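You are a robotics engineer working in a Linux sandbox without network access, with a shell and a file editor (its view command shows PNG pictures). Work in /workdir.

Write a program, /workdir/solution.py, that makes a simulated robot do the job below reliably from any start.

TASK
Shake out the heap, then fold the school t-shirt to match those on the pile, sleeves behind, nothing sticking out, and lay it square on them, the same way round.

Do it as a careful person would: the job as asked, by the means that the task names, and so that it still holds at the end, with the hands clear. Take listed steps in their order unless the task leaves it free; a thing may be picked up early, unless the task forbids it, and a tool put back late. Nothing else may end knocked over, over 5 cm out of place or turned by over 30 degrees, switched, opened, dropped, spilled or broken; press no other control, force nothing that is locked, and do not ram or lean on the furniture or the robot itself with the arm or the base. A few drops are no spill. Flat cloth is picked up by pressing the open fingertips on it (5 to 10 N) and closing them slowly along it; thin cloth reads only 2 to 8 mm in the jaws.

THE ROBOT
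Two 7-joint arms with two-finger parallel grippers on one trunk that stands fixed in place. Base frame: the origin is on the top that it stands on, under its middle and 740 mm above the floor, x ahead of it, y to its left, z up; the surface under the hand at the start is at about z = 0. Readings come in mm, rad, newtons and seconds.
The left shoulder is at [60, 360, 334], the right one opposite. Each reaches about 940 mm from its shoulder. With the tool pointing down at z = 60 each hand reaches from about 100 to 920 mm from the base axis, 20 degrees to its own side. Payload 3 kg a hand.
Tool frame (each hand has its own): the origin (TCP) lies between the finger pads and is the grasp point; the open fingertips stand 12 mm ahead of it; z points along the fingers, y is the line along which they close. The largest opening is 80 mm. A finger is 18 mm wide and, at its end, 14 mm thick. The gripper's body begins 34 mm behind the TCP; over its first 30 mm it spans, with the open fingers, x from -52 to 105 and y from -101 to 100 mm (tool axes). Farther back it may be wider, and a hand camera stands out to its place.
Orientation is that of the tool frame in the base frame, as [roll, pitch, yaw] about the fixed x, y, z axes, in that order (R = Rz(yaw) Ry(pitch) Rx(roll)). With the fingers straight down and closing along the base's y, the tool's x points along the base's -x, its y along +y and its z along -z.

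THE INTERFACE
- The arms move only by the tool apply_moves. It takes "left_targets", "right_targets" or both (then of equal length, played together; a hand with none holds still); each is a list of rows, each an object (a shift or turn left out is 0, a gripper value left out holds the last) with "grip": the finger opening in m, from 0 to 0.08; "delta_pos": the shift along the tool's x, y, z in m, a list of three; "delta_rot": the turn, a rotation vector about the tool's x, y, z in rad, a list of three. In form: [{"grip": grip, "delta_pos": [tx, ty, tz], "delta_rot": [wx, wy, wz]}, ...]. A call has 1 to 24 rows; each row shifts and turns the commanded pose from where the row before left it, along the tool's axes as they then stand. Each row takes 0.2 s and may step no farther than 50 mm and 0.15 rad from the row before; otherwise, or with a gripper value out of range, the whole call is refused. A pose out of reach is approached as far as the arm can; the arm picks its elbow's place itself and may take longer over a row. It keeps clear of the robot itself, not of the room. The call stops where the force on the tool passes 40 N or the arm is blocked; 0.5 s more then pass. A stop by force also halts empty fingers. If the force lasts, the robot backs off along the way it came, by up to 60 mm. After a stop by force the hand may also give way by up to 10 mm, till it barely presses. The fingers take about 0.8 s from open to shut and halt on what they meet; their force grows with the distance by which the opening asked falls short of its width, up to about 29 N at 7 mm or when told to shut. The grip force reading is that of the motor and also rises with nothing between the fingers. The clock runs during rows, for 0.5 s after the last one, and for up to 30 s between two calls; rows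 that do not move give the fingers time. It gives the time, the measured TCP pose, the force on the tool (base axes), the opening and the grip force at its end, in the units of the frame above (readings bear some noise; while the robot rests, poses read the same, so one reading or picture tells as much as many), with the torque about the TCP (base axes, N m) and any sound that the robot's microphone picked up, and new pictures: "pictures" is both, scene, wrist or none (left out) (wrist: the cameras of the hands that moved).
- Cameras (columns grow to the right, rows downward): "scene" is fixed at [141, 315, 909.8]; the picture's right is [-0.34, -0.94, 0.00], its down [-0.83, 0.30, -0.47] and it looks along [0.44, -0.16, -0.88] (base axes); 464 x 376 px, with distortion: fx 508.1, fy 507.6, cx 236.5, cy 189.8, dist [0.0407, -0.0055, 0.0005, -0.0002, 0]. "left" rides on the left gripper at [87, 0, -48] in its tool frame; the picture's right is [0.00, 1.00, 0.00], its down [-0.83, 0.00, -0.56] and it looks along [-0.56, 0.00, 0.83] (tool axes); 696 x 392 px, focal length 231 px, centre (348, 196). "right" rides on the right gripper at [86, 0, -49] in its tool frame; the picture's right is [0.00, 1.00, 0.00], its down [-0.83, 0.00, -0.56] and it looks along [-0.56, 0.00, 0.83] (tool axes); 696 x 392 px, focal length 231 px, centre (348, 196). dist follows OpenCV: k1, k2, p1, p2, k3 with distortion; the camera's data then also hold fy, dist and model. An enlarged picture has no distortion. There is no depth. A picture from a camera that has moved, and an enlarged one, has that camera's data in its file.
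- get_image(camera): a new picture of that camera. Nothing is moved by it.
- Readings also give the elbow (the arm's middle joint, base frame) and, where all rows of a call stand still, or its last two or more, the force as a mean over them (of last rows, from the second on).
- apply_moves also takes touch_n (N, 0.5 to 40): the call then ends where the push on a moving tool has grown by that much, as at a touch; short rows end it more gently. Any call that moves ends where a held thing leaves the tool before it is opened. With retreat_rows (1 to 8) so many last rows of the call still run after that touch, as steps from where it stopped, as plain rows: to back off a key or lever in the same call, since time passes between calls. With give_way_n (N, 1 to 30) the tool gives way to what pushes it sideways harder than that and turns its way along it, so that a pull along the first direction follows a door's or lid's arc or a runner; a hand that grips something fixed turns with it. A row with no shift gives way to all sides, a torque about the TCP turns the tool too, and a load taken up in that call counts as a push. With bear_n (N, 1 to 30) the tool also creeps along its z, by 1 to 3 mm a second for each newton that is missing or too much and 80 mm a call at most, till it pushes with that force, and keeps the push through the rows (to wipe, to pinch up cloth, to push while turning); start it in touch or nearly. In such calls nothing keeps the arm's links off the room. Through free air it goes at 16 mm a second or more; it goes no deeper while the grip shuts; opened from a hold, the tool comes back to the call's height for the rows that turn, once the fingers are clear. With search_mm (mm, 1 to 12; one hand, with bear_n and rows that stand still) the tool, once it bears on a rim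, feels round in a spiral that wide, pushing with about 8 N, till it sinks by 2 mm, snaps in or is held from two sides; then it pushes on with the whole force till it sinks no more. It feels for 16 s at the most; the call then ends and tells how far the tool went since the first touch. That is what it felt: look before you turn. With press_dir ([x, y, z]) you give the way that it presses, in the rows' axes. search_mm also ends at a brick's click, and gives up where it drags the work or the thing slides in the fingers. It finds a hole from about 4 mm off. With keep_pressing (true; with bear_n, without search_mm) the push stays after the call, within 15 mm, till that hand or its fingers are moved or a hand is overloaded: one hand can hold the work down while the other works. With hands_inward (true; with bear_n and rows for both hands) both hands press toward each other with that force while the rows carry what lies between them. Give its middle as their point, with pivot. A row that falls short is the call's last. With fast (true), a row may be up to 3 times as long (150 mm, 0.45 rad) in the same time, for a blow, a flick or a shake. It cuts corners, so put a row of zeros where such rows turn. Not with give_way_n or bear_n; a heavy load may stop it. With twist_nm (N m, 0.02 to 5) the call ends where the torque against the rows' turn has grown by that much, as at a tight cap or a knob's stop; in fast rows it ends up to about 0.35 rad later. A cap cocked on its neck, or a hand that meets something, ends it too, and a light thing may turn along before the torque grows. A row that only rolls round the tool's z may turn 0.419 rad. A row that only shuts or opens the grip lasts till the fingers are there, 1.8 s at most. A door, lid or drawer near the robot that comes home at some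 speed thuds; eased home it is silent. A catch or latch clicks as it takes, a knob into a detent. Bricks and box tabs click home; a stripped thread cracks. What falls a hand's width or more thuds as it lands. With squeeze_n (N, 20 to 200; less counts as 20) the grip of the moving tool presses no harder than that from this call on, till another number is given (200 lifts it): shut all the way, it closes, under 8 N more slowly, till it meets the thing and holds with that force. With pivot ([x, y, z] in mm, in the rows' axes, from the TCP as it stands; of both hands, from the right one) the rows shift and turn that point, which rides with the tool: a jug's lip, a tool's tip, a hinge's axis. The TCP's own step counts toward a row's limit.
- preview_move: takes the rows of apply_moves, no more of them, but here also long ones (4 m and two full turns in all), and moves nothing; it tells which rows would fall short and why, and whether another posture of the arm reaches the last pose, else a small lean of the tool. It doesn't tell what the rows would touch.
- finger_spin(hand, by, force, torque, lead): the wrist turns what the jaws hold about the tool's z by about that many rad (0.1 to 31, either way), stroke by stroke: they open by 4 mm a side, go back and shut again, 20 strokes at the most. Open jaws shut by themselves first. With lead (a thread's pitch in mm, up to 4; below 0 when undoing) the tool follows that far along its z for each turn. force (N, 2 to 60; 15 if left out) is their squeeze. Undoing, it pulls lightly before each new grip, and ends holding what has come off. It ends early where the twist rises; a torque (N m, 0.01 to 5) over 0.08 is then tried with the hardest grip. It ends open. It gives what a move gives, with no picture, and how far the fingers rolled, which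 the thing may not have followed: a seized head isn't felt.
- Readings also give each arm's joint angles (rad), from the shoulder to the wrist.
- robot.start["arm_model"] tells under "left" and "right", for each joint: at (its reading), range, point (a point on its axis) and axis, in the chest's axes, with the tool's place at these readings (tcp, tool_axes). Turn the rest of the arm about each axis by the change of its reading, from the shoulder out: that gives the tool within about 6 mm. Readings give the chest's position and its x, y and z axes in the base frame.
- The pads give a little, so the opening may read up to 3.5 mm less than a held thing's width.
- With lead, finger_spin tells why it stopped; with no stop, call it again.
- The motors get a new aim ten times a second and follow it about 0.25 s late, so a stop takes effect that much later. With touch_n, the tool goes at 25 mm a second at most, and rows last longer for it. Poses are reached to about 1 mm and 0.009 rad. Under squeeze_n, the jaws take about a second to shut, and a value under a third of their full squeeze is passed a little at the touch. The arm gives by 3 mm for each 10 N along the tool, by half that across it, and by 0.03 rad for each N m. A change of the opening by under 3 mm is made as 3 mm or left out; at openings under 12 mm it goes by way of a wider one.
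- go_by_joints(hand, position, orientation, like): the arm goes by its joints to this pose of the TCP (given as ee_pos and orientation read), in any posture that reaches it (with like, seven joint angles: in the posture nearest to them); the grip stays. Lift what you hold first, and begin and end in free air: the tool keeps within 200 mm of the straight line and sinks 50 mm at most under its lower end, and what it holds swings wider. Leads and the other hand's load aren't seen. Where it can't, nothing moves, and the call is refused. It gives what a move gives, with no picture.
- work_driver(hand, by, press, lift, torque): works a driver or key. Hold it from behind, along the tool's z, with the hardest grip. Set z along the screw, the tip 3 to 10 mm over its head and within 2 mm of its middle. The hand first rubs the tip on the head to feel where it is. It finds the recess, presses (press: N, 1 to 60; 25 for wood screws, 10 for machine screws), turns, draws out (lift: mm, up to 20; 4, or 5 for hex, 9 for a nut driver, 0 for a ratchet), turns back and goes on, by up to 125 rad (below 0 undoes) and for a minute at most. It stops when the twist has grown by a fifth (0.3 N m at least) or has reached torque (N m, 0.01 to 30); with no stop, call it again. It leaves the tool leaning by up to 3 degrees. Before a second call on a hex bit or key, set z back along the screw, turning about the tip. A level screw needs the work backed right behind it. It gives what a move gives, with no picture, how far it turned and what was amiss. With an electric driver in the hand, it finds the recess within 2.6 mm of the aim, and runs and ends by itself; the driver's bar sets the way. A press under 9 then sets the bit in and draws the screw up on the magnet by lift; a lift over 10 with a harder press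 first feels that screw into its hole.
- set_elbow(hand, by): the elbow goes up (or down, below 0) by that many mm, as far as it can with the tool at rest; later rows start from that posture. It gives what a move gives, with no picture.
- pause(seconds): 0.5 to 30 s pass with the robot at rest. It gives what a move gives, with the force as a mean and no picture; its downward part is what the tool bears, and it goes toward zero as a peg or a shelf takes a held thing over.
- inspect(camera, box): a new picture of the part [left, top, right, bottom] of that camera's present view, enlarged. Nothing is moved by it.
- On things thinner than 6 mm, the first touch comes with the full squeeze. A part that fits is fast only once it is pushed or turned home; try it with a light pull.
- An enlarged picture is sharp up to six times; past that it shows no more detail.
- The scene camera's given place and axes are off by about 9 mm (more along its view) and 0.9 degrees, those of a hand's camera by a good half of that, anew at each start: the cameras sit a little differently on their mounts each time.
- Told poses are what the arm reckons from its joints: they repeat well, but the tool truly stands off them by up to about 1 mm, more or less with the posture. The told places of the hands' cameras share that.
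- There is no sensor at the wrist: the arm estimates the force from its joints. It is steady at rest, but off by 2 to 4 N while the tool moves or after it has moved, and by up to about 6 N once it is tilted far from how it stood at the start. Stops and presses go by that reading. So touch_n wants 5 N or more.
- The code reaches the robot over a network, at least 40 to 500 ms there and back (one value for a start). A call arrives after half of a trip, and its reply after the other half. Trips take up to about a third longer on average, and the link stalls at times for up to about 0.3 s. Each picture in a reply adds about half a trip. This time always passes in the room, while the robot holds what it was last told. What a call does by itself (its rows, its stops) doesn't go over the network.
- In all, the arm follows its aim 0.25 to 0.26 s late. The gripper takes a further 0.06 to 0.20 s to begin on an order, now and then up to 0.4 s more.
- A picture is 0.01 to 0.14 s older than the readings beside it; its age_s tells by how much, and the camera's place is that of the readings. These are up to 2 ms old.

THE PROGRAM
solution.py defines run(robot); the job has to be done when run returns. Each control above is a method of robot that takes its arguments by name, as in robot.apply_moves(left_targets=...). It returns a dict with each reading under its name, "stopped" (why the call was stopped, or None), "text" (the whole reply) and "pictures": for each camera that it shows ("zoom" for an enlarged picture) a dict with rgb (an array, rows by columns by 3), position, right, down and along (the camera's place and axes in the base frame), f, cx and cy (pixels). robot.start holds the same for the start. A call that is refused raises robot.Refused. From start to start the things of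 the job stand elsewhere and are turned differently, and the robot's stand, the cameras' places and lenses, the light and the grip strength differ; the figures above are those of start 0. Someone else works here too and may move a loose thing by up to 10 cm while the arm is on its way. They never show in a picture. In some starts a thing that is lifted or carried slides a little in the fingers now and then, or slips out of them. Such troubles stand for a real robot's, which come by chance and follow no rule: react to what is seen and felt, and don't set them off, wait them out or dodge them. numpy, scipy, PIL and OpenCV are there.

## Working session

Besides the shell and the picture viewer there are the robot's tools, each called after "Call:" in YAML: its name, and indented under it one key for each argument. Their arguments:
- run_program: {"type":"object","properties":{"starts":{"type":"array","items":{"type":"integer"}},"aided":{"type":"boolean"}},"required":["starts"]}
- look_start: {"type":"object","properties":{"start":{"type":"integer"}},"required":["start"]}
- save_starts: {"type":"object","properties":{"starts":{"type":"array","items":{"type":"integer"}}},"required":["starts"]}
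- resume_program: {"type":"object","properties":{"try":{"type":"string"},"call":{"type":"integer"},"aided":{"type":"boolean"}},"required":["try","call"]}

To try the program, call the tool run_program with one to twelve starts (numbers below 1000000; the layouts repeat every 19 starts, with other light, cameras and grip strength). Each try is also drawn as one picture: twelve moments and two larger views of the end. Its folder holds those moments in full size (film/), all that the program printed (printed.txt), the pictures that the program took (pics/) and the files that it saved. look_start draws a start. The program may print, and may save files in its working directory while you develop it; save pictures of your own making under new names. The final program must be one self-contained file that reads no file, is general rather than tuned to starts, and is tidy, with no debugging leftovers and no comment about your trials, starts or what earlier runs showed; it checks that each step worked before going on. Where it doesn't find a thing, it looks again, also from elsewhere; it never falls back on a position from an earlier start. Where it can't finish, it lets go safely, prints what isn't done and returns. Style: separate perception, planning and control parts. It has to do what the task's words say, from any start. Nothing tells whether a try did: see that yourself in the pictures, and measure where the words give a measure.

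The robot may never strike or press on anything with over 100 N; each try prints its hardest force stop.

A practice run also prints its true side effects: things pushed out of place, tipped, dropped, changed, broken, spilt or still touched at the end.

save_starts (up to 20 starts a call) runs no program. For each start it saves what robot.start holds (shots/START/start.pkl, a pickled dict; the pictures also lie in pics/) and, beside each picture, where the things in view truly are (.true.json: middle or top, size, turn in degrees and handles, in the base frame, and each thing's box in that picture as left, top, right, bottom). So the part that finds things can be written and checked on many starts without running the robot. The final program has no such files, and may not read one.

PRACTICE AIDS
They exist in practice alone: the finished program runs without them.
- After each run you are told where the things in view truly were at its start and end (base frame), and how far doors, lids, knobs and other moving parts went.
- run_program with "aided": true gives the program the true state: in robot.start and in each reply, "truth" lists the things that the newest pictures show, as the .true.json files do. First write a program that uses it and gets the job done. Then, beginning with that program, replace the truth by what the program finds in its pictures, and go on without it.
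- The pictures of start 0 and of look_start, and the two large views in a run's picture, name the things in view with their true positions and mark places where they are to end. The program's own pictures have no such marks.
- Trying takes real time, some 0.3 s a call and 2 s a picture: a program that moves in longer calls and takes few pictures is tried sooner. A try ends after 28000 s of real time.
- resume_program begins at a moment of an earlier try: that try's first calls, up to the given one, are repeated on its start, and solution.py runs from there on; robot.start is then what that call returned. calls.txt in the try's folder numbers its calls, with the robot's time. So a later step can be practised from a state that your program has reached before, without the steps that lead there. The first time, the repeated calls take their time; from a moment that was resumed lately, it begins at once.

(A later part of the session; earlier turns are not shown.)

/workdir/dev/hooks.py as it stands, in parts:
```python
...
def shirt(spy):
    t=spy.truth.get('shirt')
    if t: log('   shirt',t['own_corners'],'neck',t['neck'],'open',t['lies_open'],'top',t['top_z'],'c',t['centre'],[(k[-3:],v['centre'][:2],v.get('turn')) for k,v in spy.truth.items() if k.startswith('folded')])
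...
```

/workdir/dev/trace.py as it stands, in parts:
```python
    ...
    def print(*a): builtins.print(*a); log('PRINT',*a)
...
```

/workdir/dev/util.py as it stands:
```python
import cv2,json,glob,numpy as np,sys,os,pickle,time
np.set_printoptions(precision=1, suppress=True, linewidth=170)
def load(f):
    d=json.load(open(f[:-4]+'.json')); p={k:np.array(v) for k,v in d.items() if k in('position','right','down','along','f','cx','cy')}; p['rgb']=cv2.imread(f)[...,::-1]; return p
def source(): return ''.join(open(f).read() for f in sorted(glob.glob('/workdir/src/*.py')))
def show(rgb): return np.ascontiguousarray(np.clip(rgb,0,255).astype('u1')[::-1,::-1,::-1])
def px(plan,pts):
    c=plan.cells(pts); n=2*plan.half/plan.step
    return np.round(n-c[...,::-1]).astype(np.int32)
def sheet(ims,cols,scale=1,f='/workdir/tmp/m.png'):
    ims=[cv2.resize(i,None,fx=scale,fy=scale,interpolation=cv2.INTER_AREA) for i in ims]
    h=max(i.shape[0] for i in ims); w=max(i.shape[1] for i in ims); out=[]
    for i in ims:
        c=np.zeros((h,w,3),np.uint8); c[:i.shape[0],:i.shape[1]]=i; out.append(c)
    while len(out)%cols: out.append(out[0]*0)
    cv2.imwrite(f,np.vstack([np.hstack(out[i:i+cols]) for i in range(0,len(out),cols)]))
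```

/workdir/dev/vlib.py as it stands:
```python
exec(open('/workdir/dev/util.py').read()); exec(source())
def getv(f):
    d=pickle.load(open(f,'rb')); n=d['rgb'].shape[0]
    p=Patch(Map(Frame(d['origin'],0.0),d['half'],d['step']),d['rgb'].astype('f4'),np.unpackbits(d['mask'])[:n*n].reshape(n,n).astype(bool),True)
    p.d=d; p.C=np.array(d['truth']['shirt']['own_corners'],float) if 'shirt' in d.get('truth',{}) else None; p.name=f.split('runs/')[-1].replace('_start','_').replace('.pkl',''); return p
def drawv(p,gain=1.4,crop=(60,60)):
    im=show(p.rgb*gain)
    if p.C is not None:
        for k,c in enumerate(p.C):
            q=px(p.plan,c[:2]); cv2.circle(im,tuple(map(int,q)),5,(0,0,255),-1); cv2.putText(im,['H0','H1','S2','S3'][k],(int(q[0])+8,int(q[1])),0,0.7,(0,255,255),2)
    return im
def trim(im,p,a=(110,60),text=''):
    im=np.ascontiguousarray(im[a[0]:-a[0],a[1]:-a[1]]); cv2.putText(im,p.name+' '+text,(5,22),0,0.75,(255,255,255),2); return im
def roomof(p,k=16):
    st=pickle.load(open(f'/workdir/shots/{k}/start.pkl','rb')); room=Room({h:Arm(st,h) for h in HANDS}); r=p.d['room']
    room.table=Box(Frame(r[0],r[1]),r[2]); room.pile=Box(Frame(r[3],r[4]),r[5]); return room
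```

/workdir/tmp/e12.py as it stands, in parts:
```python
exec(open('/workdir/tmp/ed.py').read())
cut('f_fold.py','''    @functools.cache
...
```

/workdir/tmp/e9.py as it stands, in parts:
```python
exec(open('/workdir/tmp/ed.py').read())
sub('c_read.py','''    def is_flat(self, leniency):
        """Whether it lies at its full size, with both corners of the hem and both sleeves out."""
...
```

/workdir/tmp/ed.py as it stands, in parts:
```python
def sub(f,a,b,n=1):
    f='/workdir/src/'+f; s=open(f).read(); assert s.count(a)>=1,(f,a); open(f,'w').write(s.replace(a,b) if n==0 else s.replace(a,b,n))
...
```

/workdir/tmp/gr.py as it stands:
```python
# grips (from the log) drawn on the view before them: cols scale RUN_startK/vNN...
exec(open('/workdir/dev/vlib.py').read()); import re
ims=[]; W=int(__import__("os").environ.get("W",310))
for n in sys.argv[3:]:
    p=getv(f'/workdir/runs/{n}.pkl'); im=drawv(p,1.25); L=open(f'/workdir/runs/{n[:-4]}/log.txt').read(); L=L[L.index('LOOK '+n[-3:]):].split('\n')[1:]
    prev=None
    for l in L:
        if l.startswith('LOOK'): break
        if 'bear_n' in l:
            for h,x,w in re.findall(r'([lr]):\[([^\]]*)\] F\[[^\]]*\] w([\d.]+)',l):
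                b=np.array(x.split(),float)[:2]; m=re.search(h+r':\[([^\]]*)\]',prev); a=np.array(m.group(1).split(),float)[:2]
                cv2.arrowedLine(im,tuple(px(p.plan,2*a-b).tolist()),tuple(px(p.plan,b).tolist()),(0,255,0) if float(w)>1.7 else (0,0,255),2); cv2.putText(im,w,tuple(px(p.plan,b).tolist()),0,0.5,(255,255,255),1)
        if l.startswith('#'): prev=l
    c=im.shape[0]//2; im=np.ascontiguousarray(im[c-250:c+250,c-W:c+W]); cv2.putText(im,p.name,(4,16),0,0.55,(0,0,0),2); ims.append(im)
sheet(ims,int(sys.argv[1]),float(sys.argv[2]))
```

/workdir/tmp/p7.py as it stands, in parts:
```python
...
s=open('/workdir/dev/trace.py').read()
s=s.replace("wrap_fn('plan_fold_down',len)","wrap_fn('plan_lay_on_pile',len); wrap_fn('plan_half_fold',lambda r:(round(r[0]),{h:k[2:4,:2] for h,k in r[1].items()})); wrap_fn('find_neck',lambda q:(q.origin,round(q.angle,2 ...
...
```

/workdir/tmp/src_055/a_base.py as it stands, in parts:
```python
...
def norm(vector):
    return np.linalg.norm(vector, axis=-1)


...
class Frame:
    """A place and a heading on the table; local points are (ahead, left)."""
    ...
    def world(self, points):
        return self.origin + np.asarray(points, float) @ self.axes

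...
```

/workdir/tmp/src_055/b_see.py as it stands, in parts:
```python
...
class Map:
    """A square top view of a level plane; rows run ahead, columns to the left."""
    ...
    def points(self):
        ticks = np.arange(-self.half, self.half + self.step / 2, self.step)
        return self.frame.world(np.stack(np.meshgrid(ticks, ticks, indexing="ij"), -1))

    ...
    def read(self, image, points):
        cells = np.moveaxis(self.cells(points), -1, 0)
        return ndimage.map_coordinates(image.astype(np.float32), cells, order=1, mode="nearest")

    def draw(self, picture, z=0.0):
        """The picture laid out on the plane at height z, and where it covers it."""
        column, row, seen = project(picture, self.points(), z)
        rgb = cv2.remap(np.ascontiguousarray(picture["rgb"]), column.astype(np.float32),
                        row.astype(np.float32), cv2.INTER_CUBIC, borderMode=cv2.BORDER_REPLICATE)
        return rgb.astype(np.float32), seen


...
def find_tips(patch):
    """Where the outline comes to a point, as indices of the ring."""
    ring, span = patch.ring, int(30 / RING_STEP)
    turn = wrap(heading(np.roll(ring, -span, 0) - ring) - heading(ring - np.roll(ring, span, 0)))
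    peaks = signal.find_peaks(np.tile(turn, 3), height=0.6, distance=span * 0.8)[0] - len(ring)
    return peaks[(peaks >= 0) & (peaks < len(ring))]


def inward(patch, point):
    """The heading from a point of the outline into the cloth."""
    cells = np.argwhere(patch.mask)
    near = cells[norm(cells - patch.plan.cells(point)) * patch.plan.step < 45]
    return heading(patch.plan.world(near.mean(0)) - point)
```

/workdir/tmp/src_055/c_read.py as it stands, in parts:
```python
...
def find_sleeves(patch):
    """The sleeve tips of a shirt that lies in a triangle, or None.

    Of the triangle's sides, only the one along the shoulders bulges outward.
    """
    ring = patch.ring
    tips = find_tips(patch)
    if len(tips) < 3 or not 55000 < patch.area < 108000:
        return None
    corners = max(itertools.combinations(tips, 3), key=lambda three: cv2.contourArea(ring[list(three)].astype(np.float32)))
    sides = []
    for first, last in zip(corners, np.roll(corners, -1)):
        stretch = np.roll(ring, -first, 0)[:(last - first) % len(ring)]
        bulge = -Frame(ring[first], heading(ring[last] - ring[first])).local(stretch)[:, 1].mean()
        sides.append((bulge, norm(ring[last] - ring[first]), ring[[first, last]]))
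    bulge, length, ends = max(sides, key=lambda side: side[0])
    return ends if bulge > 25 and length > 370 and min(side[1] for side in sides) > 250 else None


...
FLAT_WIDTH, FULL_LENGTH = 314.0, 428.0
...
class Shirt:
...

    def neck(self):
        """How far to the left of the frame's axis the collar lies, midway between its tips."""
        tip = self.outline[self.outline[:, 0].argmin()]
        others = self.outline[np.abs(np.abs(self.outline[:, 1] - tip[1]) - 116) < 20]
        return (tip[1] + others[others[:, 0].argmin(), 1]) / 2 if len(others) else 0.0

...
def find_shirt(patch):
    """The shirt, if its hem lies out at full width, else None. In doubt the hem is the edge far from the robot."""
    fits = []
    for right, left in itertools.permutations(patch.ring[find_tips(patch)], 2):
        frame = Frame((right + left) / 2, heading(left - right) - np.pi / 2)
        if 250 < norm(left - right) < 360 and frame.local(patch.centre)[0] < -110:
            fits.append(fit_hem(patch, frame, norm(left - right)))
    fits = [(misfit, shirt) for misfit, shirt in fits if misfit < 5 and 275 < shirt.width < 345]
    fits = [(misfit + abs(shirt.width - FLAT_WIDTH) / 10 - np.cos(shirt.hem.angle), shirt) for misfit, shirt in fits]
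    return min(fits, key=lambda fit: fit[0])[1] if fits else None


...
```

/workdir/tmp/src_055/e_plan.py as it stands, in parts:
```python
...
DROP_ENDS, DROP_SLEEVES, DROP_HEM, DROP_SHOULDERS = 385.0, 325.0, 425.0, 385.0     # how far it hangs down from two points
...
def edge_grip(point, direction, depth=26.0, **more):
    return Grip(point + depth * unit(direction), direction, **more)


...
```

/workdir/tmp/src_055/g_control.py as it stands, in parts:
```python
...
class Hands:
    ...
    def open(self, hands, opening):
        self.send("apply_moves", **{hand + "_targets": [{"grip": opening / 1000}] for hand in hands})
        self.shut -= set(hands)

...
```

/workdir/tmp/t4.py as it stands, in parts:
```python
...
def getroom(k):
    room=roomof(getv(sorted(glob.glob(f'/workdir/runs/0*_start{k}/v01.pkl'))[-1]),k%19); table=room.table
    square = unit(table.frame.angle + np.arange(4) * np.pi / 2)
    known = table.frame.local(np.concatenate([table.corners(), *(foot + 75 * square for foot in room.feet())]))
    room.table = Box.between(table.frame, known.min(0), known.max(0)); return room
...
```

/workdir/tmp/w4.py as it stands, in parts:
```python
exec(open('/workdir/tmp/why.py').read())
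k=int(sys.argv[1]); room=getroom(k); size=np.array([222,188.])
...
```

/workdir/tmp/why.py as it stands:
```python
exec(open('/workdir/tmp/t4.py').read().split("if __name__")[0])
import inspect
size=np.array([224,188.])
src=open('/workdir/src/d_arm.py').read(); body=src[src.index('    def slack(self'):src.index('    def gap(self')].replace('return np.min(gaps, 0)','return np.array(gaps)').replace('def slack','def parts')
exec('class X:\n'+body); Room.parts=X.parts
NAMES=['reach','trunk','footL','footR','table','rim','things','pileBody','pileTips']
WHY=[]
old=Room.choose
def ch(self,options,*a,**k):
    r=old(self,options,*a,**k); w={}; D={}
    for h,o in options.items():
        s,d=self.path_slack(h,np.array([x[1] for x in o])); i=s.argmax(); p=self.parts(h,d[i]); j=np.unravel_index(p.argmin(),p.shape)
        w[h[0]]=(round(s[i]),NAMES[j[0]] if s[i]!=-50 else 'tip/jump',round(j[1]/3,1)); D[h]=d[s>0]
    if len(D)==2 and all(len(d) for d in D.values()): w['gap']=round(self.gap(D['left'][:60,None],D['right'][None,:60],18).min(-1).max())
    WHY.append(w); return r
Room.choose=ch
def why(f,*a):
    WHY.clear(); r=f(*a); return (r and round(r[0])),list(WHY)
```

View /workdir/tmp/m.png

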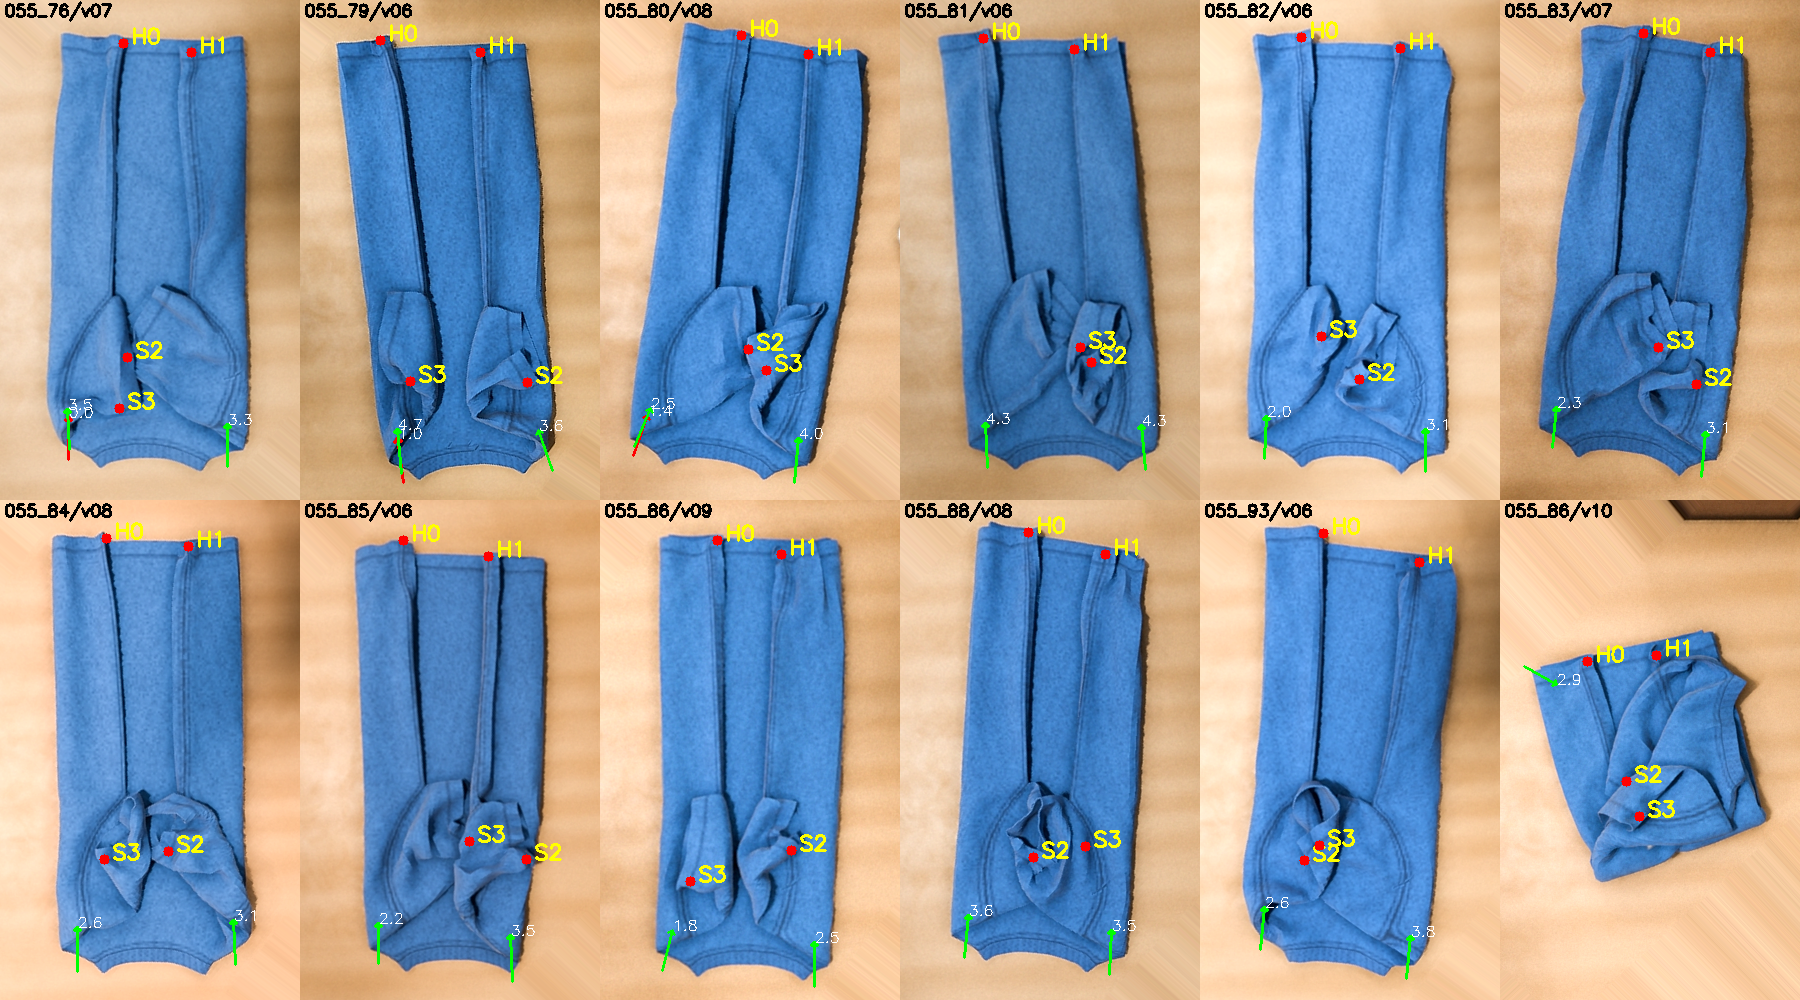

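```bash
cd /workdir; grep -A60 "plan_lift" runs/055_start84/log.txt | cut -c1-330 | head -44; echo; grep -A16 plan_half_fold runs/055_start79/log.txt | tail -17 | cut -c1-330
```

```text
   plan_lift 0.0s (43, {'left': array([484.7,  76.1,  23. ,   4.7,   0.1,  -0.2]), 'right': array([487.2, -72.2,  23. ,   1.6,   0.1,   0.2])}, np.float64(158.29379529977612))
#118 apply  t=290/1017 l:[522  75 184] F[ 2 -2  0] w79.6 q r:[ 351 -605  420] F[ 1  0 -1] w80.1 q 
#119 apply  t=295/1020 l:[524  78  98] F[ 3 -1  0] w79.6 q r:[527 -70  98] F[-1 -2 -1] w80.1 q[ 2.7 -0.8 -2.1  2.1 -0.8  1.  -0.6] 
#120 apply  t=296/1021 r:[526 -71 180] F[ 0 -2 -1] w80.1 q[ 2.6 -0.7 -1.9  2.1 -0.7  1.1 -0.6] 
#121 apply  t=298/1023 l:[524  77  98] F[ 3  0 -1] w79.6 q r:[526 -71  98] F[-1 -2  0] w80.1 q[ 2.7 -0.8 -2.1  2.1 -0.8  1.  -0.6] 
#122 apply  t=300/1030 l:[524  77  29] F[3 0 2] w76.7 q r:[525 -71  29] F[ 0 -1 -1] w80.1 q[ 2.7 -1.  -2.2  2.  -0.8  0.8 -0.6] 
#123 apply ['bear_n'] t=304/1057 l:[484  76  20] F[ 2 -1  6] w10.4 q r:[488 -71  20] F[ 1 -3  6] w8.8 q[ 2.7 -1.  -2.2  2.2 -0.9  0.7 -0.5] 
#124 apply  t=309/1096 l:[ 294 -414  261] F[ 4 -1  0] w9.6 q r:[ 356 -547  261] F[ 0 -1 -2] w8.6 q[ 0.7 -1.3 -1.2  2.6 -1.   1.6 -1.8] 
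   plan_lay_on_pile 0.3s 15
    left hand would fall short: row 4, 5, 6, 7, 8 (row 4: the arm would meet the other arm; short by 10.0 mm and 0.035 rad; another posture of the arm reaches the last pose)
   PREVIEW False {'left': [177.61, -469.85, 224.29, -1.12, -0.45, -0.75], 'right': [241.4, -602.09, 224.29, 2.02, 0.2, 0.04]}
    left hand would fall short: row 5, 6, 7, 8 (row 5: the arm would meet the other arm; short by 13.0 mm and 0.07 rad; another posture of the arm reaches the last pose)
   PREVIEW False {'left': [190.22, -463.76, 224.29, -1.12, -0.44, -0.76], 'right': [254.01, -596.0, 224.29, 2.02, 0.39, 0.09]}
    left hand would fall short: row 4, 5, 6, 7, 8 (row 4: the arm would meet the other arm; short by 14.0 mm and 0.052 rad; another posture of the arm reaches the last pose)
   PREVIEW False {'left': [177.61, -469.85, 224.29, -1.12, -0.45, -0.75], 'right': [241.4, -602.09, 224.29, 2.02, 0.39, 0.08]}
    left hand would fall short: row 5, 6, 7, 8 (row 5: the arm would meet the other arm; short by 9.0 mm and 0.052 rad; another posture of the arm reaches the last pose)
   PREVIEW False {'left': [190.22, -463.76, 224.29, -1.12, -0.44, -0.76], 'right': [254.01, -596.0, 224.29, 2.02, 0.19, 0.05]}
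    left hand would fall short: row 5, 6, 7 (row 5: the arm would meet the other arm; short by 13.0 mm and 0.07 rad; another posture of the arm reaches the last pose)
   PREVIEW False {'left': [190.22, -463.76, 224.29, -1.12, -0.63, -0.7], 'right': [254.01, -596.0, 224.29, 2.02, 0.0, 0.0]}
    left hand would fall short: row 4, 5, 6, 7 (row 4: the arm would meet the other arm; short by 10.0 mm and 0.052 rad; another posture of the arm reaches the last pose)
   PREVIEW False {'left': [190.22, -463.76, 224.29, -1.12, -0.63, -0.7], 'right': [254.01, -596.0, 224.29, 2.02, 0.19, 0.05]}
    left hand would fall short: row 5, 6, 7 (row 5: the arm would meet the other arm; short by 10.0 mm and 0.07 rad; another posture of the arm reaches the last pose)
   PREVIEW False {'left': [202.83, -457.68, 224.29, -1.12, -0.62, -0.71], 'right': [266.62, -589.92, 224.29, 2.02, 0.19, 0.06]}
    left hand would fall short: row 4, 5, 6, 7 (row 4: the arm would meet the other arm; short by 14.0 mm and 0.07 rad; another posture of the arm reaches the last pose)
   PREVIEW False {'left': [190.22, -463.76, 224.29, -1.12, -0.63, -0.7], 'right': [254.01, -596.0, 224.29, 2.02, 0.39, 0.09]}
    left hand would fall short: row 2, 3 (row 2: the arm would meet the other arm; short by 20.0 mm and 0.07 rad; another posture of the arm reaches the last pose)
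   PREVIEW False {'left': [202.83, -457.68, 224.29, -1.12, -0.36, -0.52], 'right': [266.62, -589.92, 224.29, 2.02, 0.38, 0.11]}
    left hand would fall short: row 4, 5, 6, 7 (row 4: the arm would meet the other arm; short by 4.0 mm and 0.035 rad; another posture of the arm reaches the last pose)
   PREVIEW False {'left': [202.83, -457.68, 224.29, -1.12, -0.62, -0.71], 'right': [266.62, -589.92, 224.29, 2.02, 0.38, 0.11]}
    left hand would fall short: row 2, 3 (row 2: the arm would meet the other arm; short by 16.0 mm and 0.052 rad; another posture of the arm reaches the last pose)
   PREVIEW False {'left': [202.83, -457.68, 224.29, -1.12, -0.36, -0.52], 'right': [266.62, -589.92, 224.29, 2.02, 0.19, 0.06]}
    left hand would fall short: row 6, 7 (row 6: the arm would meet the other arm; short by 10.0 mm and 0.07 rad; another posture of the arm reaches the last pose)
   PREVIEW False {'left': [202.83, -457.68, 224.29, -1.12, -0.62, -0.71], 'right': [266.62, -589.92, 224.29, 2.02, 0.0, 0.0]}
    left hand would fall short: row 6, 7, 8 (row 6: the arm would meet the other arm; short by 10.0 mm and 0.07 rad; another posture of the arm reaches the last pose)
   PREVIEW False {'left': [202.83, -457.68, 224.29, -1.12, -0.81, -0.65], 'right': [266.62, -589.92, 224.29, 2.02, 0.0, 0.0]}
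    left hand would fall short: row 5, 6, 7, 8, 9 (row 5: the arm would meet the other arm; short by 7.0 mm and 0.052 rad; another posture of the arm reaches the last pose)
   PREVIEW False {'left': [202.83, -457.68, 224.29, -1.12, -0.81, -0.65], 'right': [266.62, -589.92, 224.29, 2.02, 0.19, 0.06]}
    left hand would fall short: row 5, 6, 7, 8, 9 (row 5: the arm would meet the other arm; short by 10.0 mm and 0.07 rad; another posture of the arm reaches the last pose)
   PREVIEW False {'left': [202.83, -457.68, 224.29, -1.12, -0.81, -0.65], 'right': [266.62, -589.92, 224.29, 2.02, 0.38, 0.11]}
#140 apply  t=318/1169 l:[483  77  33] F[ 4 -3  2] w9.6 q r:[487 -71  34] F[ 0 -1  3] w8.6 q[ 2.7 -0.9 -2.2  2.2 -0.8  0.7 -0.5] 
PRINT Looking again: the arms can't reach down onto the pile
#141 apply  t=319/1175 l:[483  77  32] F[ 4 -2  2] w9.6 q r:[487 -71  34] F[ 0 -1  3] w8.6 q[ 2.7 -0.9 -2.2  2.2 -0.8  0.7 -0.5] 
#142 apply  t=322/1188 l:[482  77  32] F[ 4 -1  0] w49.7 q r:[488 -69  36] F[ 0 -1 -2] w49.9 q[ 2.6 -0.9 -2.2  2.2 -0.8  0.7 -0.6] 
#143 apply  t=323/1194 l:[482  77 107] F[ 3  1 -2] w49.7 q r:[486 -72 108] F[ 2  0 -1] w49.9 q[ 2.5 -0.8 -2.   2.2 -0.7  0.8 -0.6] 

   plan_half_fold 0.3s (11, {'left': [[210.0, 122.0], [505.0, 149.0]], 'right': [[218.0, -17.0], [522.0, 10.0]]}, 'drag', np.int64(96), 'fold', -192)
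#79 apply  t=192/752 l:[254 152 206] F[-1 -2 -3] w42.1 q r:[197 -24  96] F[1 0 0] w42.1 q 
#80 apply  t=193/753 l:[188 121  96] F[-2  0 -2] w42.1 q r:[197 -24  96] F[3 0 1] w42.1 q 
#81 apply  t=195/757 l:[189 120  26] F[-1  0 -1] w42.1 q r:[199 -25  26] F[3 1 1] w42.1 q 
#82 apply ['bear_n'] t=197/771 l:[211 123  16] F[-2  0  7] w1.0 q r:[219 -18  21] F[0 2 3] w3.6 q 
#83 apply  t=198/775 l:[212 123  23] F[-1  0 -2] w0.8 q 
#84 apply  t=199/779 l:[212 123  23] F[-1  0 -2] w42.4 q 
#85 apply  t=200/785 l:[212 124  98] F[-1  0 -2] w42.4 q 
#86 apply  t=202/790 l:[198 121  25] F[-2 -1 -1] w42.4 q 
#87 apply ['bear_n'] t=204/805 l:[220 123  18] F[-3 -2  6] w4.7 q 
#88 apply  t=209/841 l:[462 145  90] F[-2  0 -1] w3.4 q r:[480   7  92] F[2 0 4] w3.4 q stopped in row 15 (left hand): the arm was blocked (arm near the other arm); the commanded pose is now the measured one
PRINT Looking again: stopped in row 15 (left hand): the arm was blocked (arm near the other arm); the commanded pose is now the measured one
#89 apply  t=210/852 l:[462 145  44] F[0 1 0] w3.6 q r:[478   6  45] F[0 1 5] w3.4 q 
#90 apply  t=212/862 l:[462 145  45] F[ 0  0 -1] w49.9 q r:[478   6  45] F[0 1 5] w50.2 q 
#91 apply  t=213/870 l:[461 145 119] F[ 0  0 -2] w49.9 q r:[478   7 120] F[2 2 5] w50.2 q 
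#92 apply  t=218/877 l:[350 604 421] F[ 0  0 -2] w79.8 q r:[460  61 440] F[1 1 3] w80.1 q[ 1.5  0.6 -1.   1.1  0.4  2.1 -0.3] 
LOOK v07 look(10,) call 94 t=218 after ['fold'] area 35473
```

```bash
cd /workdir; python3 tmp/gr.py 5 0.62 055_start78/v02 055_start78/v03 055_start78/v04 055_start78/v05 055_start78/v06 055_start86/v03 055_start86/v04 055_start86/v05 055_start86/v06 055_start86/v07 055_start80/v03 055_start80/v04 055_start80/v05 055_start80/v06 055_start76/v03 055_start84/v03 055_start84/v04 055_start84/v05 055_start88/v03 055_start88/v04; for k in 78 80 84 86 88 76; do echo == $k; grep -E "SHIRT|STEP|find_neck|LOOK" runs/055_start$k/log.txt | sed 's/np.float64//g; s/array//g' | cut -c1-170 | sed -n 4,19p | grep -E "SHIRT|LOOK" | cut -c1-150; done
```

```text
== 78
LOOK v02 look(6,) call 34 t=79 after ['shake'] area 46590
LOOK v03 look(6,) call 51 t=114 after ['ends'] area 87899
LOOK v04 look(6,) call 64 t=146 after ['shake'] area 41179
LOOK v05 look(6,) call 76 t=172 after ['ends'] area 107410
   SHIRT hem [411.  191.8] 1.54 w 317 L 397 face -1 flat False corners [2, 7] neck -109 sleeves [-306.5  154.8] [-392.3 -167.6]
LOOK v06 look(6,) call 92 t=224 after ['hem'] area 104999
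   SHIRT hem [593.1  43.7] -0.02 w 311 L 409 face -1 flat False corners [5, 2] neck -106 sleeves [-298.8  154.3] [-404.1 -161.9]
== 80
LOOK v02 look(6,) call 34 t=79 after ['shake'] area 52565
LOOK v03 look(6,) call 46 t=106 after ['ends'] area 106434
   SHIRT hem [252.8  18.7] -3.13 w 316 L 324 face 0 flat False corners [12, 10] neck 151 sleeves [-312.3  241.3] [-297.3 -248.2]
LOOK v04 look(6,) call 57 t=133 after ['hem'] area 121733
   SHIRT hem [536.8 -38.3] -0.15 w 294 L 395 face -1 flat False corners [3, 5] neck -27 sleeves [-298.   228.3] [-302.1 -195.3]
LOOK v05 look(6,) call 69 t=162 after ['hem'] area 129925
   SHIRT hem [543.3 -20.4] -0.14 w 305 L 401 face -1 flat False corners [2, 6] neck 4 sleeves [-301.3  229.4] [-309.9 -215.7]
LOOK v06 look(6,) call 83 t=194 after ['shoulders'] area 141299
== 84
LOOK v02 look(6,) call 35 t=72 after ['shake'] area 54786
LOOK v03 look(6,) call 47 t=102 after ['ends'] area 133334
   SHIRT hem [248.6  -6.3] -3.11 w 320 L 401 face 1 flat False corners [8, 8] neck 8 sleeves [-309.2  246.1] [-315.4 -248. ]
LOOK v04 look(6,) call 61 t=134 after ['hem'] area 118087
   SHIRT hem [559.8  -2.5] 0.03 w 309 L 379 face -1 flat False corners [3, 6] neck -13 sleeves [-295.4  229.9] [-274.2 -183.9]
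LOOK v05 look(6,) call 72 t=162 after ['hem'] area 121942
   SHIRT hem [573.5  -3.4] -0.05 w 305 L 400 face -1 flat False corners [4, 18] neck -26 sleeves [-338.9  157.8] [-256.6 -210.4]
LOOK v06 look(6,) call 83 t=192 after ['shoulders'] area 138338
== 86
LOOK v02 look(6,) call 34 t=79 after ['shake'] area 52478
LOOK v03 look(6,) call 46 t=112 after ['ends'] area 119994
   SHIRT hem [243.   -4.4] -3.10 w 323 L 344 face 1 flat False corners [7, 8] neck -50 sleeves [-305.   240.7] [-329.5 -245.9]
LOOK v04 look(6,) call 60 t=146 after ['hem'] area 124936
   SHIRT hem [609.9  40.8] 0.04 w 311 L 396 face -1 flat False corners [2, 7] neck -5 sleeves [-292.   227.7] [-247.2 -212.4]
LOOK v05 look(6,) call 73 t=184 after ['shoulders'] area 135497
   SHIRT hem [626.5  38.7] -0.01 w 317 L 432 face -1 flat False corners [6, 6] neck -15 sleeves [-316.5  209.2] [-384.5 -143.1]
LOOK v06 look(6,) call 84 t=212 after ['hem'] area 144639
== 88
LOOK v02 look(6,) call 36 t=71 after ['shake'] area 66534
LOOK v03 look(6,) call 52 t=107 after ['ends'] area 91473
LOOK v04 look(6,) call 64 t=134 after ['sleeves'] area 111940
   SHIRT hem [555.8   0.4] -0.00 w 305 L 333 face 0 flat False corners [4, 10] neck -53 sleeves [-310.8  233.4] [-294.9 -252.9]
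LOOK v05 look(6,) call 75 t=160 after ['hem'] area 129721
   SHIRT hem [559.9 -59.5] -0.13 w 305 L 428 face -1 flat True corners [10, 20] neck -8 sleeves [-343.3  187.9] [-365.9 -175.8]
LOOK v06 look(6,) call 86 t=191 after ['shoulders'] area 137490
   SHIRT hem [567.7 -47.8] -0.15 w 314 L 424 face -1 flat True corners [6, 13] neck -11 sleeves [-301.   224.2] [-328.9 -219.9]
== 76
LOOK v02 look(6,) call 35 t=80 after ['shake'] area 58324
LOOK v03 look(6,) call 47 t=113 after ['ends'] area 121148
   SHIRT hem [260.4  -6.2] 3.11 w 319 L 355 face 1 flat False corners [13, 8] neck 17 sleeves [-311.2  245. ] [-295.4 -250.9]
LOOK v04 look(6,) call 61 t=151 after ['hem'] area 118961
   SHIRT hem [609.8  24.6] -0.00 w 308 L 391 face -1 flat False corners [3, 8] neck 0 sleeves [-315.5  192.6] [-251.9 -208.4]
LOOK v05 look(6,) call 74 t=187 after ['shoulders'] area 135697
   SHIRT hem [631.6  24.5] -0.04 w 316 L 425 face -1 flat True corners [6, 4] neck -14 sleeves [-370.3  174.8] [-303.6 -245.4]
LOOK v06 look(10,) call 85 t=220 after ['fold'] area 104446
LOOK v07 look(10,) call 95 t=251 after ['fold'] area 80252
LOOK v08 look(10,) call 111 t=295 after ['fold'] area 46686
```

View /workdir/tmp/m.png

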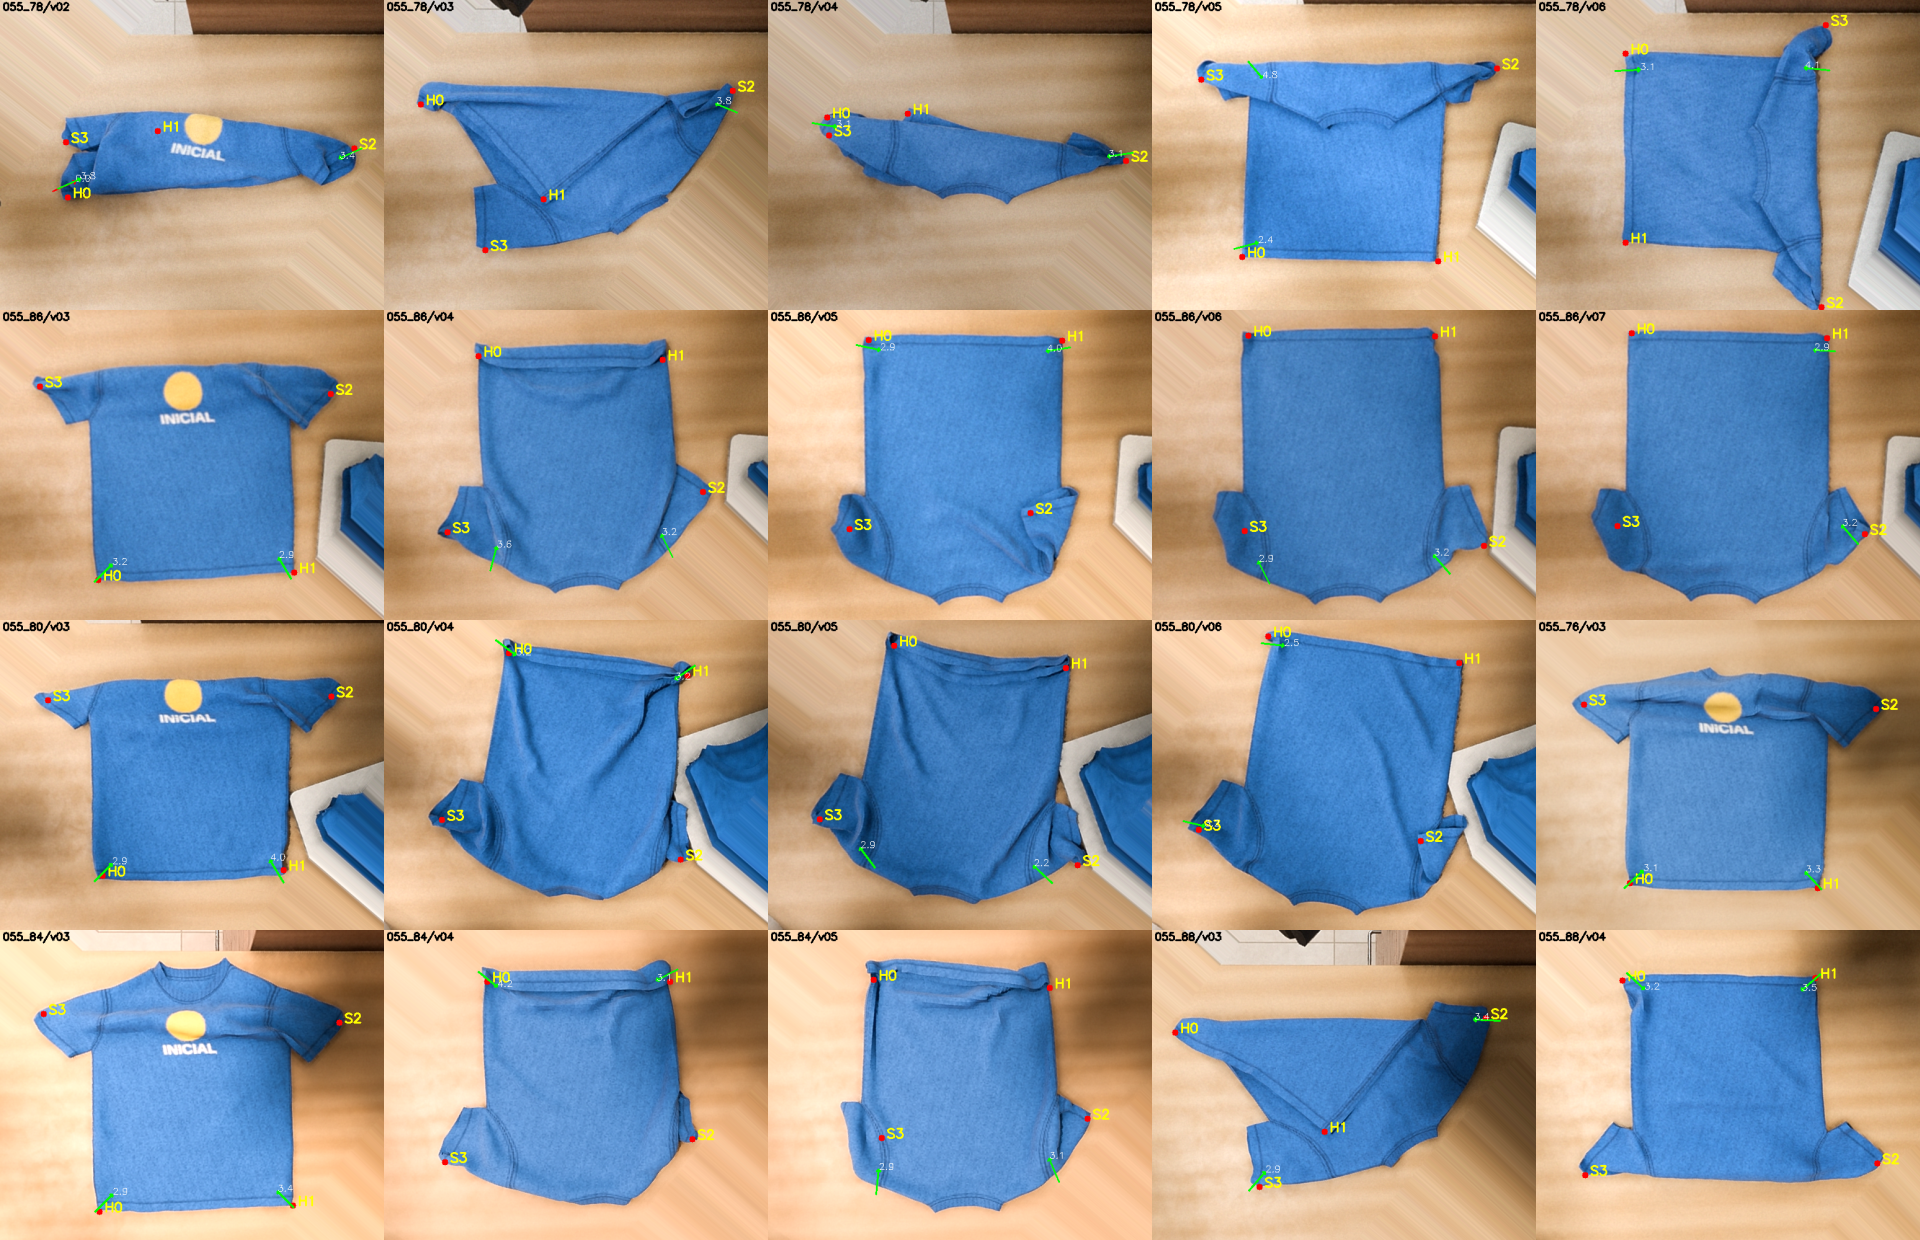

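```bash
cd /workdir; cat dev/vlib.py | head -40; sed -n '/^class Patch/,/^def find_table/p' src/b_see.py | head -90; cat > tmp/w5.py <<'EOF'
exec(open('/workdir/tmp/why.py').read())
p=getv('/workdir/runs/055_start78/v03.pkl'); room=getroom(78); s=find_sleeves(p); print(s,p.ring[find_tips(p)])
if s is not None:
  for depth in (26,52):
    pair=[edge_grip(point, inward(p, point), depth) for point in s]
    r,w=why(plan_spread,room,[pair,pair[::-1]],np.pi,DROP_SLEEVES); print(r,w[:6])
EOF
python3 tmp/w5.py | sed 's/np.float64//g'
```

```text
exec(open('/workdir/dev/util.py').read()); exec(source())
def getv(f):
    d=pickle.load(open(f,'rb')); n=d['rgb'].shape[0]
    p=Patch(Map(Frame(d['origin'],0.0),d['half'],d['step']),d['rgb'].astype('f4'),np.unpackbits(d['mask'])[:n*n].reshape(n,n).astype(bool),True)
    p.d=d; p.C=np.array(d['truth']['shirt']['own_corners'],float) if 'shirt' in d.get('truth',{}) else None; p.name=f.split('runs/')[-1].replace('_start','_').replace('.pkl',''); return p
def drawv(p,gain=1.4,crop=(60,60)):
    im=show(p.rgb*gain)
    if p.C is not None:
        for k,c in enumerate(p.C):
            q=px(p.plan,c[:2]); cv2.circle(im,tuple(map(int,q)),5,(0,0,255),-1); cv2.putText(im,['H0','H1','S2','S3'][k],(int(q[0])+8,int(q[1])),0,0.7,(0,255,255),2)
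    return im
def trim(im,p,a=(110,60),text=''):
    im=np.ascontiguousarray(im[a[0]:-a[0],a[1]:-a[1]]); cv2.putText(im,p.name+' '+text,(5,22),0,0.75,(255,255,255),2); return im
def roomof(p,k=16):
    st=pickle.load(open(f'/workdir/shots/{k}/start.pkl','rb')); room=Room({h:Arm(st,h) for h in HANDS}); r=p.d['room']
    room.table=Box(Frame(r[0],r[1]),r[2]); room.pile=Box(Frame(r[3],r[4]),r[5]); return room
class Patch:
    """One connected piece of blue cloth in a top view."""
    plan: Map
    rgb: np.ndarray
    mask: np.ndarray
    whole: bool

    def __post_init__(self):
        self.area = self.mask.sum() * self.plan.step ** 2
        self.centre = self.plan.world(np.argwhere(self.mask).mean(0))
        contours = cv2.findContours(self.mask.astype(np.uint8), cv2.RETR_EXTERNAL, cv2.CHAIN_APPROX_NONE)[0]
        ring = self.plan.world(max(contours, key=len)[:, 0, ::-1])
        ring = ndimage.gaussian_filter1d(ring, 1.5, axis=0, mode="wrap")
        if cv2.contourArea(ring.astype(np.float32), True) < 0:
            ring = ring[::-1]
        along = np.r_[0, np.cumsum(norm(np.diff(ring, axis=0)))]
        ticks = np.arange(0, along[-1], RING_STEP)
        self.ring = np.stack([np.interp(ticks, along, c) for c in ring.T], -1)

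    def depths(self):
        return (ndimage.distance_transform_edt(self.mask) - ndimage.distance_transform_edt(~self.mask)) * self.plan.step

    def depth(self, points):
        """How far points lie inside the outline."""
        return self.plan.read(self.depths, points)

    def nearest(self, point):
        return self.ring[norm(self.ring - point).argmin()]

    def box(self):
        """The smallest rectangle around it, heading along its longer sides."""
        centre, size, degrees = cv2.minAreaRect(self.ring.astype(np.float32))
        angle = np.radians(degrees) + (np.pi / 2 if size[0] < size[1] else 0)
        return Box(Frame(np.array(centre), angle), np.array(sorted(size, reverse=True)))

    def marks(self):
        """The points of the chest print that show: those of the disc, and those of the lettering."""
        colour = log_colour(self.rgb, 0.8 / self.plan.step)
        inner = ndimage.binary_erosion(self.mask, iterations=max(1, int(4 / self.plan.step)))
        pale = inner & (colour[..., 0] > np.median(colour[..., 0][self.mask]) + 0.6)
        warmth = colour[..., 0] - colour[..., 2]
        disc = ndimage.binary_opening(pale & (warmth > 0.35), iterations=max(1, int(2 / self.plan.step)))
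        rim = ndimage.binary_dilation(disc, iterations=max(2, int(7 / self.plan.step)))
        return [self.plan.world(np.argwhere(m)) for m in (disc, pale & ~rim & (warmth > -0.3))]


def hidden_by(box, picture, points, z):
    """Which points at height z the pile hides from a camera."""
    eye = np.asarray(picture["position"])
    shares = [(eye[2] - height) / (eye[2] - z) for height in (z, PILE_TOP / 2, PILE_TOP + 4)]
    return np.min([box.distance(eye[:2] + (points - eye[:2]) * share) for share in shares], 0) < 15


def find_patches(picture, plan, z, allowed=None):
    """The pieces of blue cloth in a picture, taken to lie at height z, largest first."""
    rgb, seen = plan.draw(picture, z)
    blue = is_blue(rgb, 1.0 / plan.step) & seen
    if allowed is not None:
        blue &= allowed(plan.points())
    labels, count = ndimage.label(ndimage.binary_opening(ndimage.binary_fill_holes(blue), iterations=2))
    unseen = ~ndimage.binary_erosion(seen, iterations=3)
    masks = [labels == k for k in range(1, count + 1)]
    patches = [Patch(plan, rgb, m, not (m & unseen).any()) for m in masks if m.sum() * plan.step ** 2 > 6000]
    return sorted(patches, key=lambda patch: -patch.area)


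def printed_box(patch):
    """The rectangle of a folded shirt that lies front up, heading toward its collar, or None."""
    box = patch.box()
    disc, letters = patch.marks()
    cell = patch.plan.step ** 2
    if len(disc) * cell < 500 or len(letters) * cell < 100 or patch.area < 0.8 * box.size.prod():
        return None
    quarters = round(wrap(heading(disc.mean(0) - np.median(letters, 0)) - box.frame.angle) / (np.pi / 2))
    size = box.size[::-1] if quarters % 2 else box.size
    return Box(Frame(box.frame.origin, wrap(box.frame.angle + quarters * np.pi / 2)), size)


def find_pile(patches):
    """The pile among the patches: a folded shirt with a pale board showing around it."""
    for patch in patches:
        box = printed_box(patch)
        if box is None or not patch.whole or not 150 < box.size.min() < box.size.max() < 310:
            continue
        colour = log_colour(patch.rgb, 0.5)
        warmth = colour[..., 0] - colour[..., 2]
        away = box.distance(patch.plan.points())
        board, beyond = warmth[(away > 2) & (away < 14)], warmth[(away > 45) & (away < 70)]
        if np.percentile(board, 35) < np.median(beyond) - 0.15:
None [[ 337.1  -49. ]
 [ 573.  -230.7]
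 [ 546.2  274.4]
 [ 408.9  183.4]
 [ 316.   178.3]]
```

```bash
cd /workdir; cat > tmp/e13.py <<'EOF'
exec(open('/workdir/tmp/ed.py').read())
sub('c_read.py','min(side[1] for side in sides) > 250','min(side[1] for side in sides) > 215')
sub('c_read.py','''    def neck(self):''','''    def lopsidedness(self):
        """How far the outline lies from its mirror image, on average."""
        return np.abs(self.patch.depth(self.hem.world(self.outline * [1, -1]))).mean()

    def neck(self):''')
sub('c_read.py','''misfit + abs(shirt.width - FLAT_WIDTH) / 10 - np.cos(shirt.hem.angle), shirt)''','''misfit + abs(shirt.width - FLAT_WIDTH) / 10 + shirt.lopsidedness() / 3 - np.cos(shirt.hem.angle) / 2, shirt)''')
EOF
python3 tmp/e13.py; ./mk.sh; cat > tmp/hm.py <<'EOF'
exec(open('/workdir/dev/vlib.py').read())
good=[];bad=[]
for f in sorted(glob.glob('/workdir/runs/05[1-9]*/v*.pkl')):
    d=pickle.load(open(f,'rb'))
    if d.get('kind')!='look' or 'shirt' not in d['truth'] or d['steps'][-1:] in (['fold'],[]): continue
    p=getv(f); s=find_shirt(p)
    if s:
        err=norm(s.hem.origin-p.C[:2,:2].mean(0)); (good if err<70 else bad).append((p.name,round(s.lopsidedness()),round(err)))
print(len(good),sorted(g[1] for g in good)); print(bad)
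EOF
python3 tmp/hm.py
```

```text
140 [3, 3, 3, 3, 3, 3, 3, 3, 3, 4, 4, 4, 4, 4, 4, 4, 4, 4, 4, 4, 4, 4, 4, 4, 5, 5, 5, 5, 5, 5, 5, 5, 5, 5, 5, 5, 5, 5, 5, 5, 5, 5, 5, 5, 5, 5, 5, 5, 5, 5, 6, 6, 6, 6, 6, 6, 6, 6, 6, 6, 6, 6, 6, 6, 7, 7, 7, 7, 7, 7, 7, 7, 7, 7, 7, 7, 7, 7, 7, 7, 7, 7, 7, 7, 7, 8, 8, 8, 8, 8, 8, 8, 8, 8, 8, 8, 8, 8, 8, 8, 8, 9, 9, 9, 9, 9, 9, 9, 9, 10, 10, 10, 10, 10, 10, 10, 10, 11, 11, 11, 11, 11, 11, 11, 11, 11, 12, 12, 12, 12, 12, 13, 13, 13, 13, 13, 14, 16, 17, 17]
[]
```

```bash
cd /workdir; (python3 tmp/t4.py 1 & python3 tmp/t4.py 11; wait); ls runs | grep -E "start(1|11|20|30|39|49|58|68)$"; ls shots/1 shots/1/pics 2>/dev/null; python3 - <<'EOF'
import json,glob
for k in (1,11):
    for f in sorted(glob.glob(f'/workdir/shots/{k}/**/*.true.json',recursive=True)):
        for t in json.load(open(f)) if isinstance(json.load(open(f)),list) else json.load(open(f)).get('things',[]): print(k,f[-22:],t['name'],t.get('centre'),t.get('yaw'),t.get('size'))
EOF
```

```text
11 noroom
1 noroom
002_start1
004_start1
004_start11
007_start1
007_start11
033_start1
034_start11
shots/1:
pics
start.pkl

shots/1/pics:
000_left.json
000_left.png
000_left.true.json
000_right.json
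000_right.png
000_right.true.json
000_scene.json
000_scene.png
000_scene.true.json
1 ics/000_left.true.json blue school t-shirt [237.0, -86.0, 32.0] None None
1 cs/000_right.true.json blue school t-shirt [237.0, -86.0, 32.0] None None
1 cs/000_scene.true.json blue school t-shirt [237.0, -86.0, 32.0] None None
11 ics/000_left.true.json blue school t-shirt [510.0, 38.0, 32.0] None None
11 cs/000_right.true.json blue school t-shirt [510.0, 38.0, 32.0] None None
11 cs/000_scene.true.json blue school t-shirt [510.0, 38.0, 32.0] None None
```

```bash
cd /workdir; ls runs/033_start1 runs/033_start1/pics runs/034_start11 | head -60; head -c 900 runs/033_start1/log.txt; echo; head -c 900 runs/034_start11/log.txt; cat > tmp/l1.py <<'EOF'
exec(open('/workdir/dev/vlib.py').read()); import json
from PIL import Image
ims=[]
for run in ('033_start1','034_start11'):
    plan=Map(Frame(np.array([200,-150.]),0.0),850,2); acc=None
    for f in sorted(glob.glob(f'/workdir/runs/{run}/pics/*_[lr]*t.json'))[:6]:
        j=json.load(open(f)); j['rgb']=np.array(Image.open(f[:-5]+'.png').convert('RGB'))
        if j['position'][2]<450: continue
        rgb,seen=plan.draw(j,0)
        w=seen/(50+norm(plan.points()-np.array(j['position'][:2])))**4
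        acc=(rgb*w[...,None],w) if acc is None else (acc[0]+rgb*w[...,None],acc[1]+w)
    im=show(acc[0]/np.maximum(acc[1],1e-30)[...,None])
    for p in ((60,360),(60,-360),(0,0)): cv2.circle(im,tuple(px(plan,np.array(p,float)).tolist()),45 if p[0] else 20,(0,0,255),2)
    for r in (600,800): cv2.circle(im,tuple(px(plan,np.array((60,360.))).tolist()),r//2,(0,255,0),1)
    for r in (275,): cv2.circle(im,tuple(px(plan,np.array((60,-360.))).tolist()),r//2,(0,255,255),1)
    ims.append(im)
sheet(ims,2,1.0)
EOF
python3 tmp/l1.py
```

```text
runs/033_start1:
pics

runs/033_start1/pics:
000_left.json
000_left.png
000_right.json
000_right.png
000_scene.json
000_scene.png

runs/034_start11:
pics
head: cannot open 'runs/033_start1/log.txt' for reading: No such file or directory
head: cannot open 'runs/034_start11/log.txt' for reading: No such file or directory
Traceback (most recent call last):
  File "/workdir/tmp/l1.py", line 12, in <module>
    im=show(acc[0]/np.maximum(acc[1],1e-30)[...,None])
            ~~~^^^
TypeError: 'NoneType' object is not subscriptable
```

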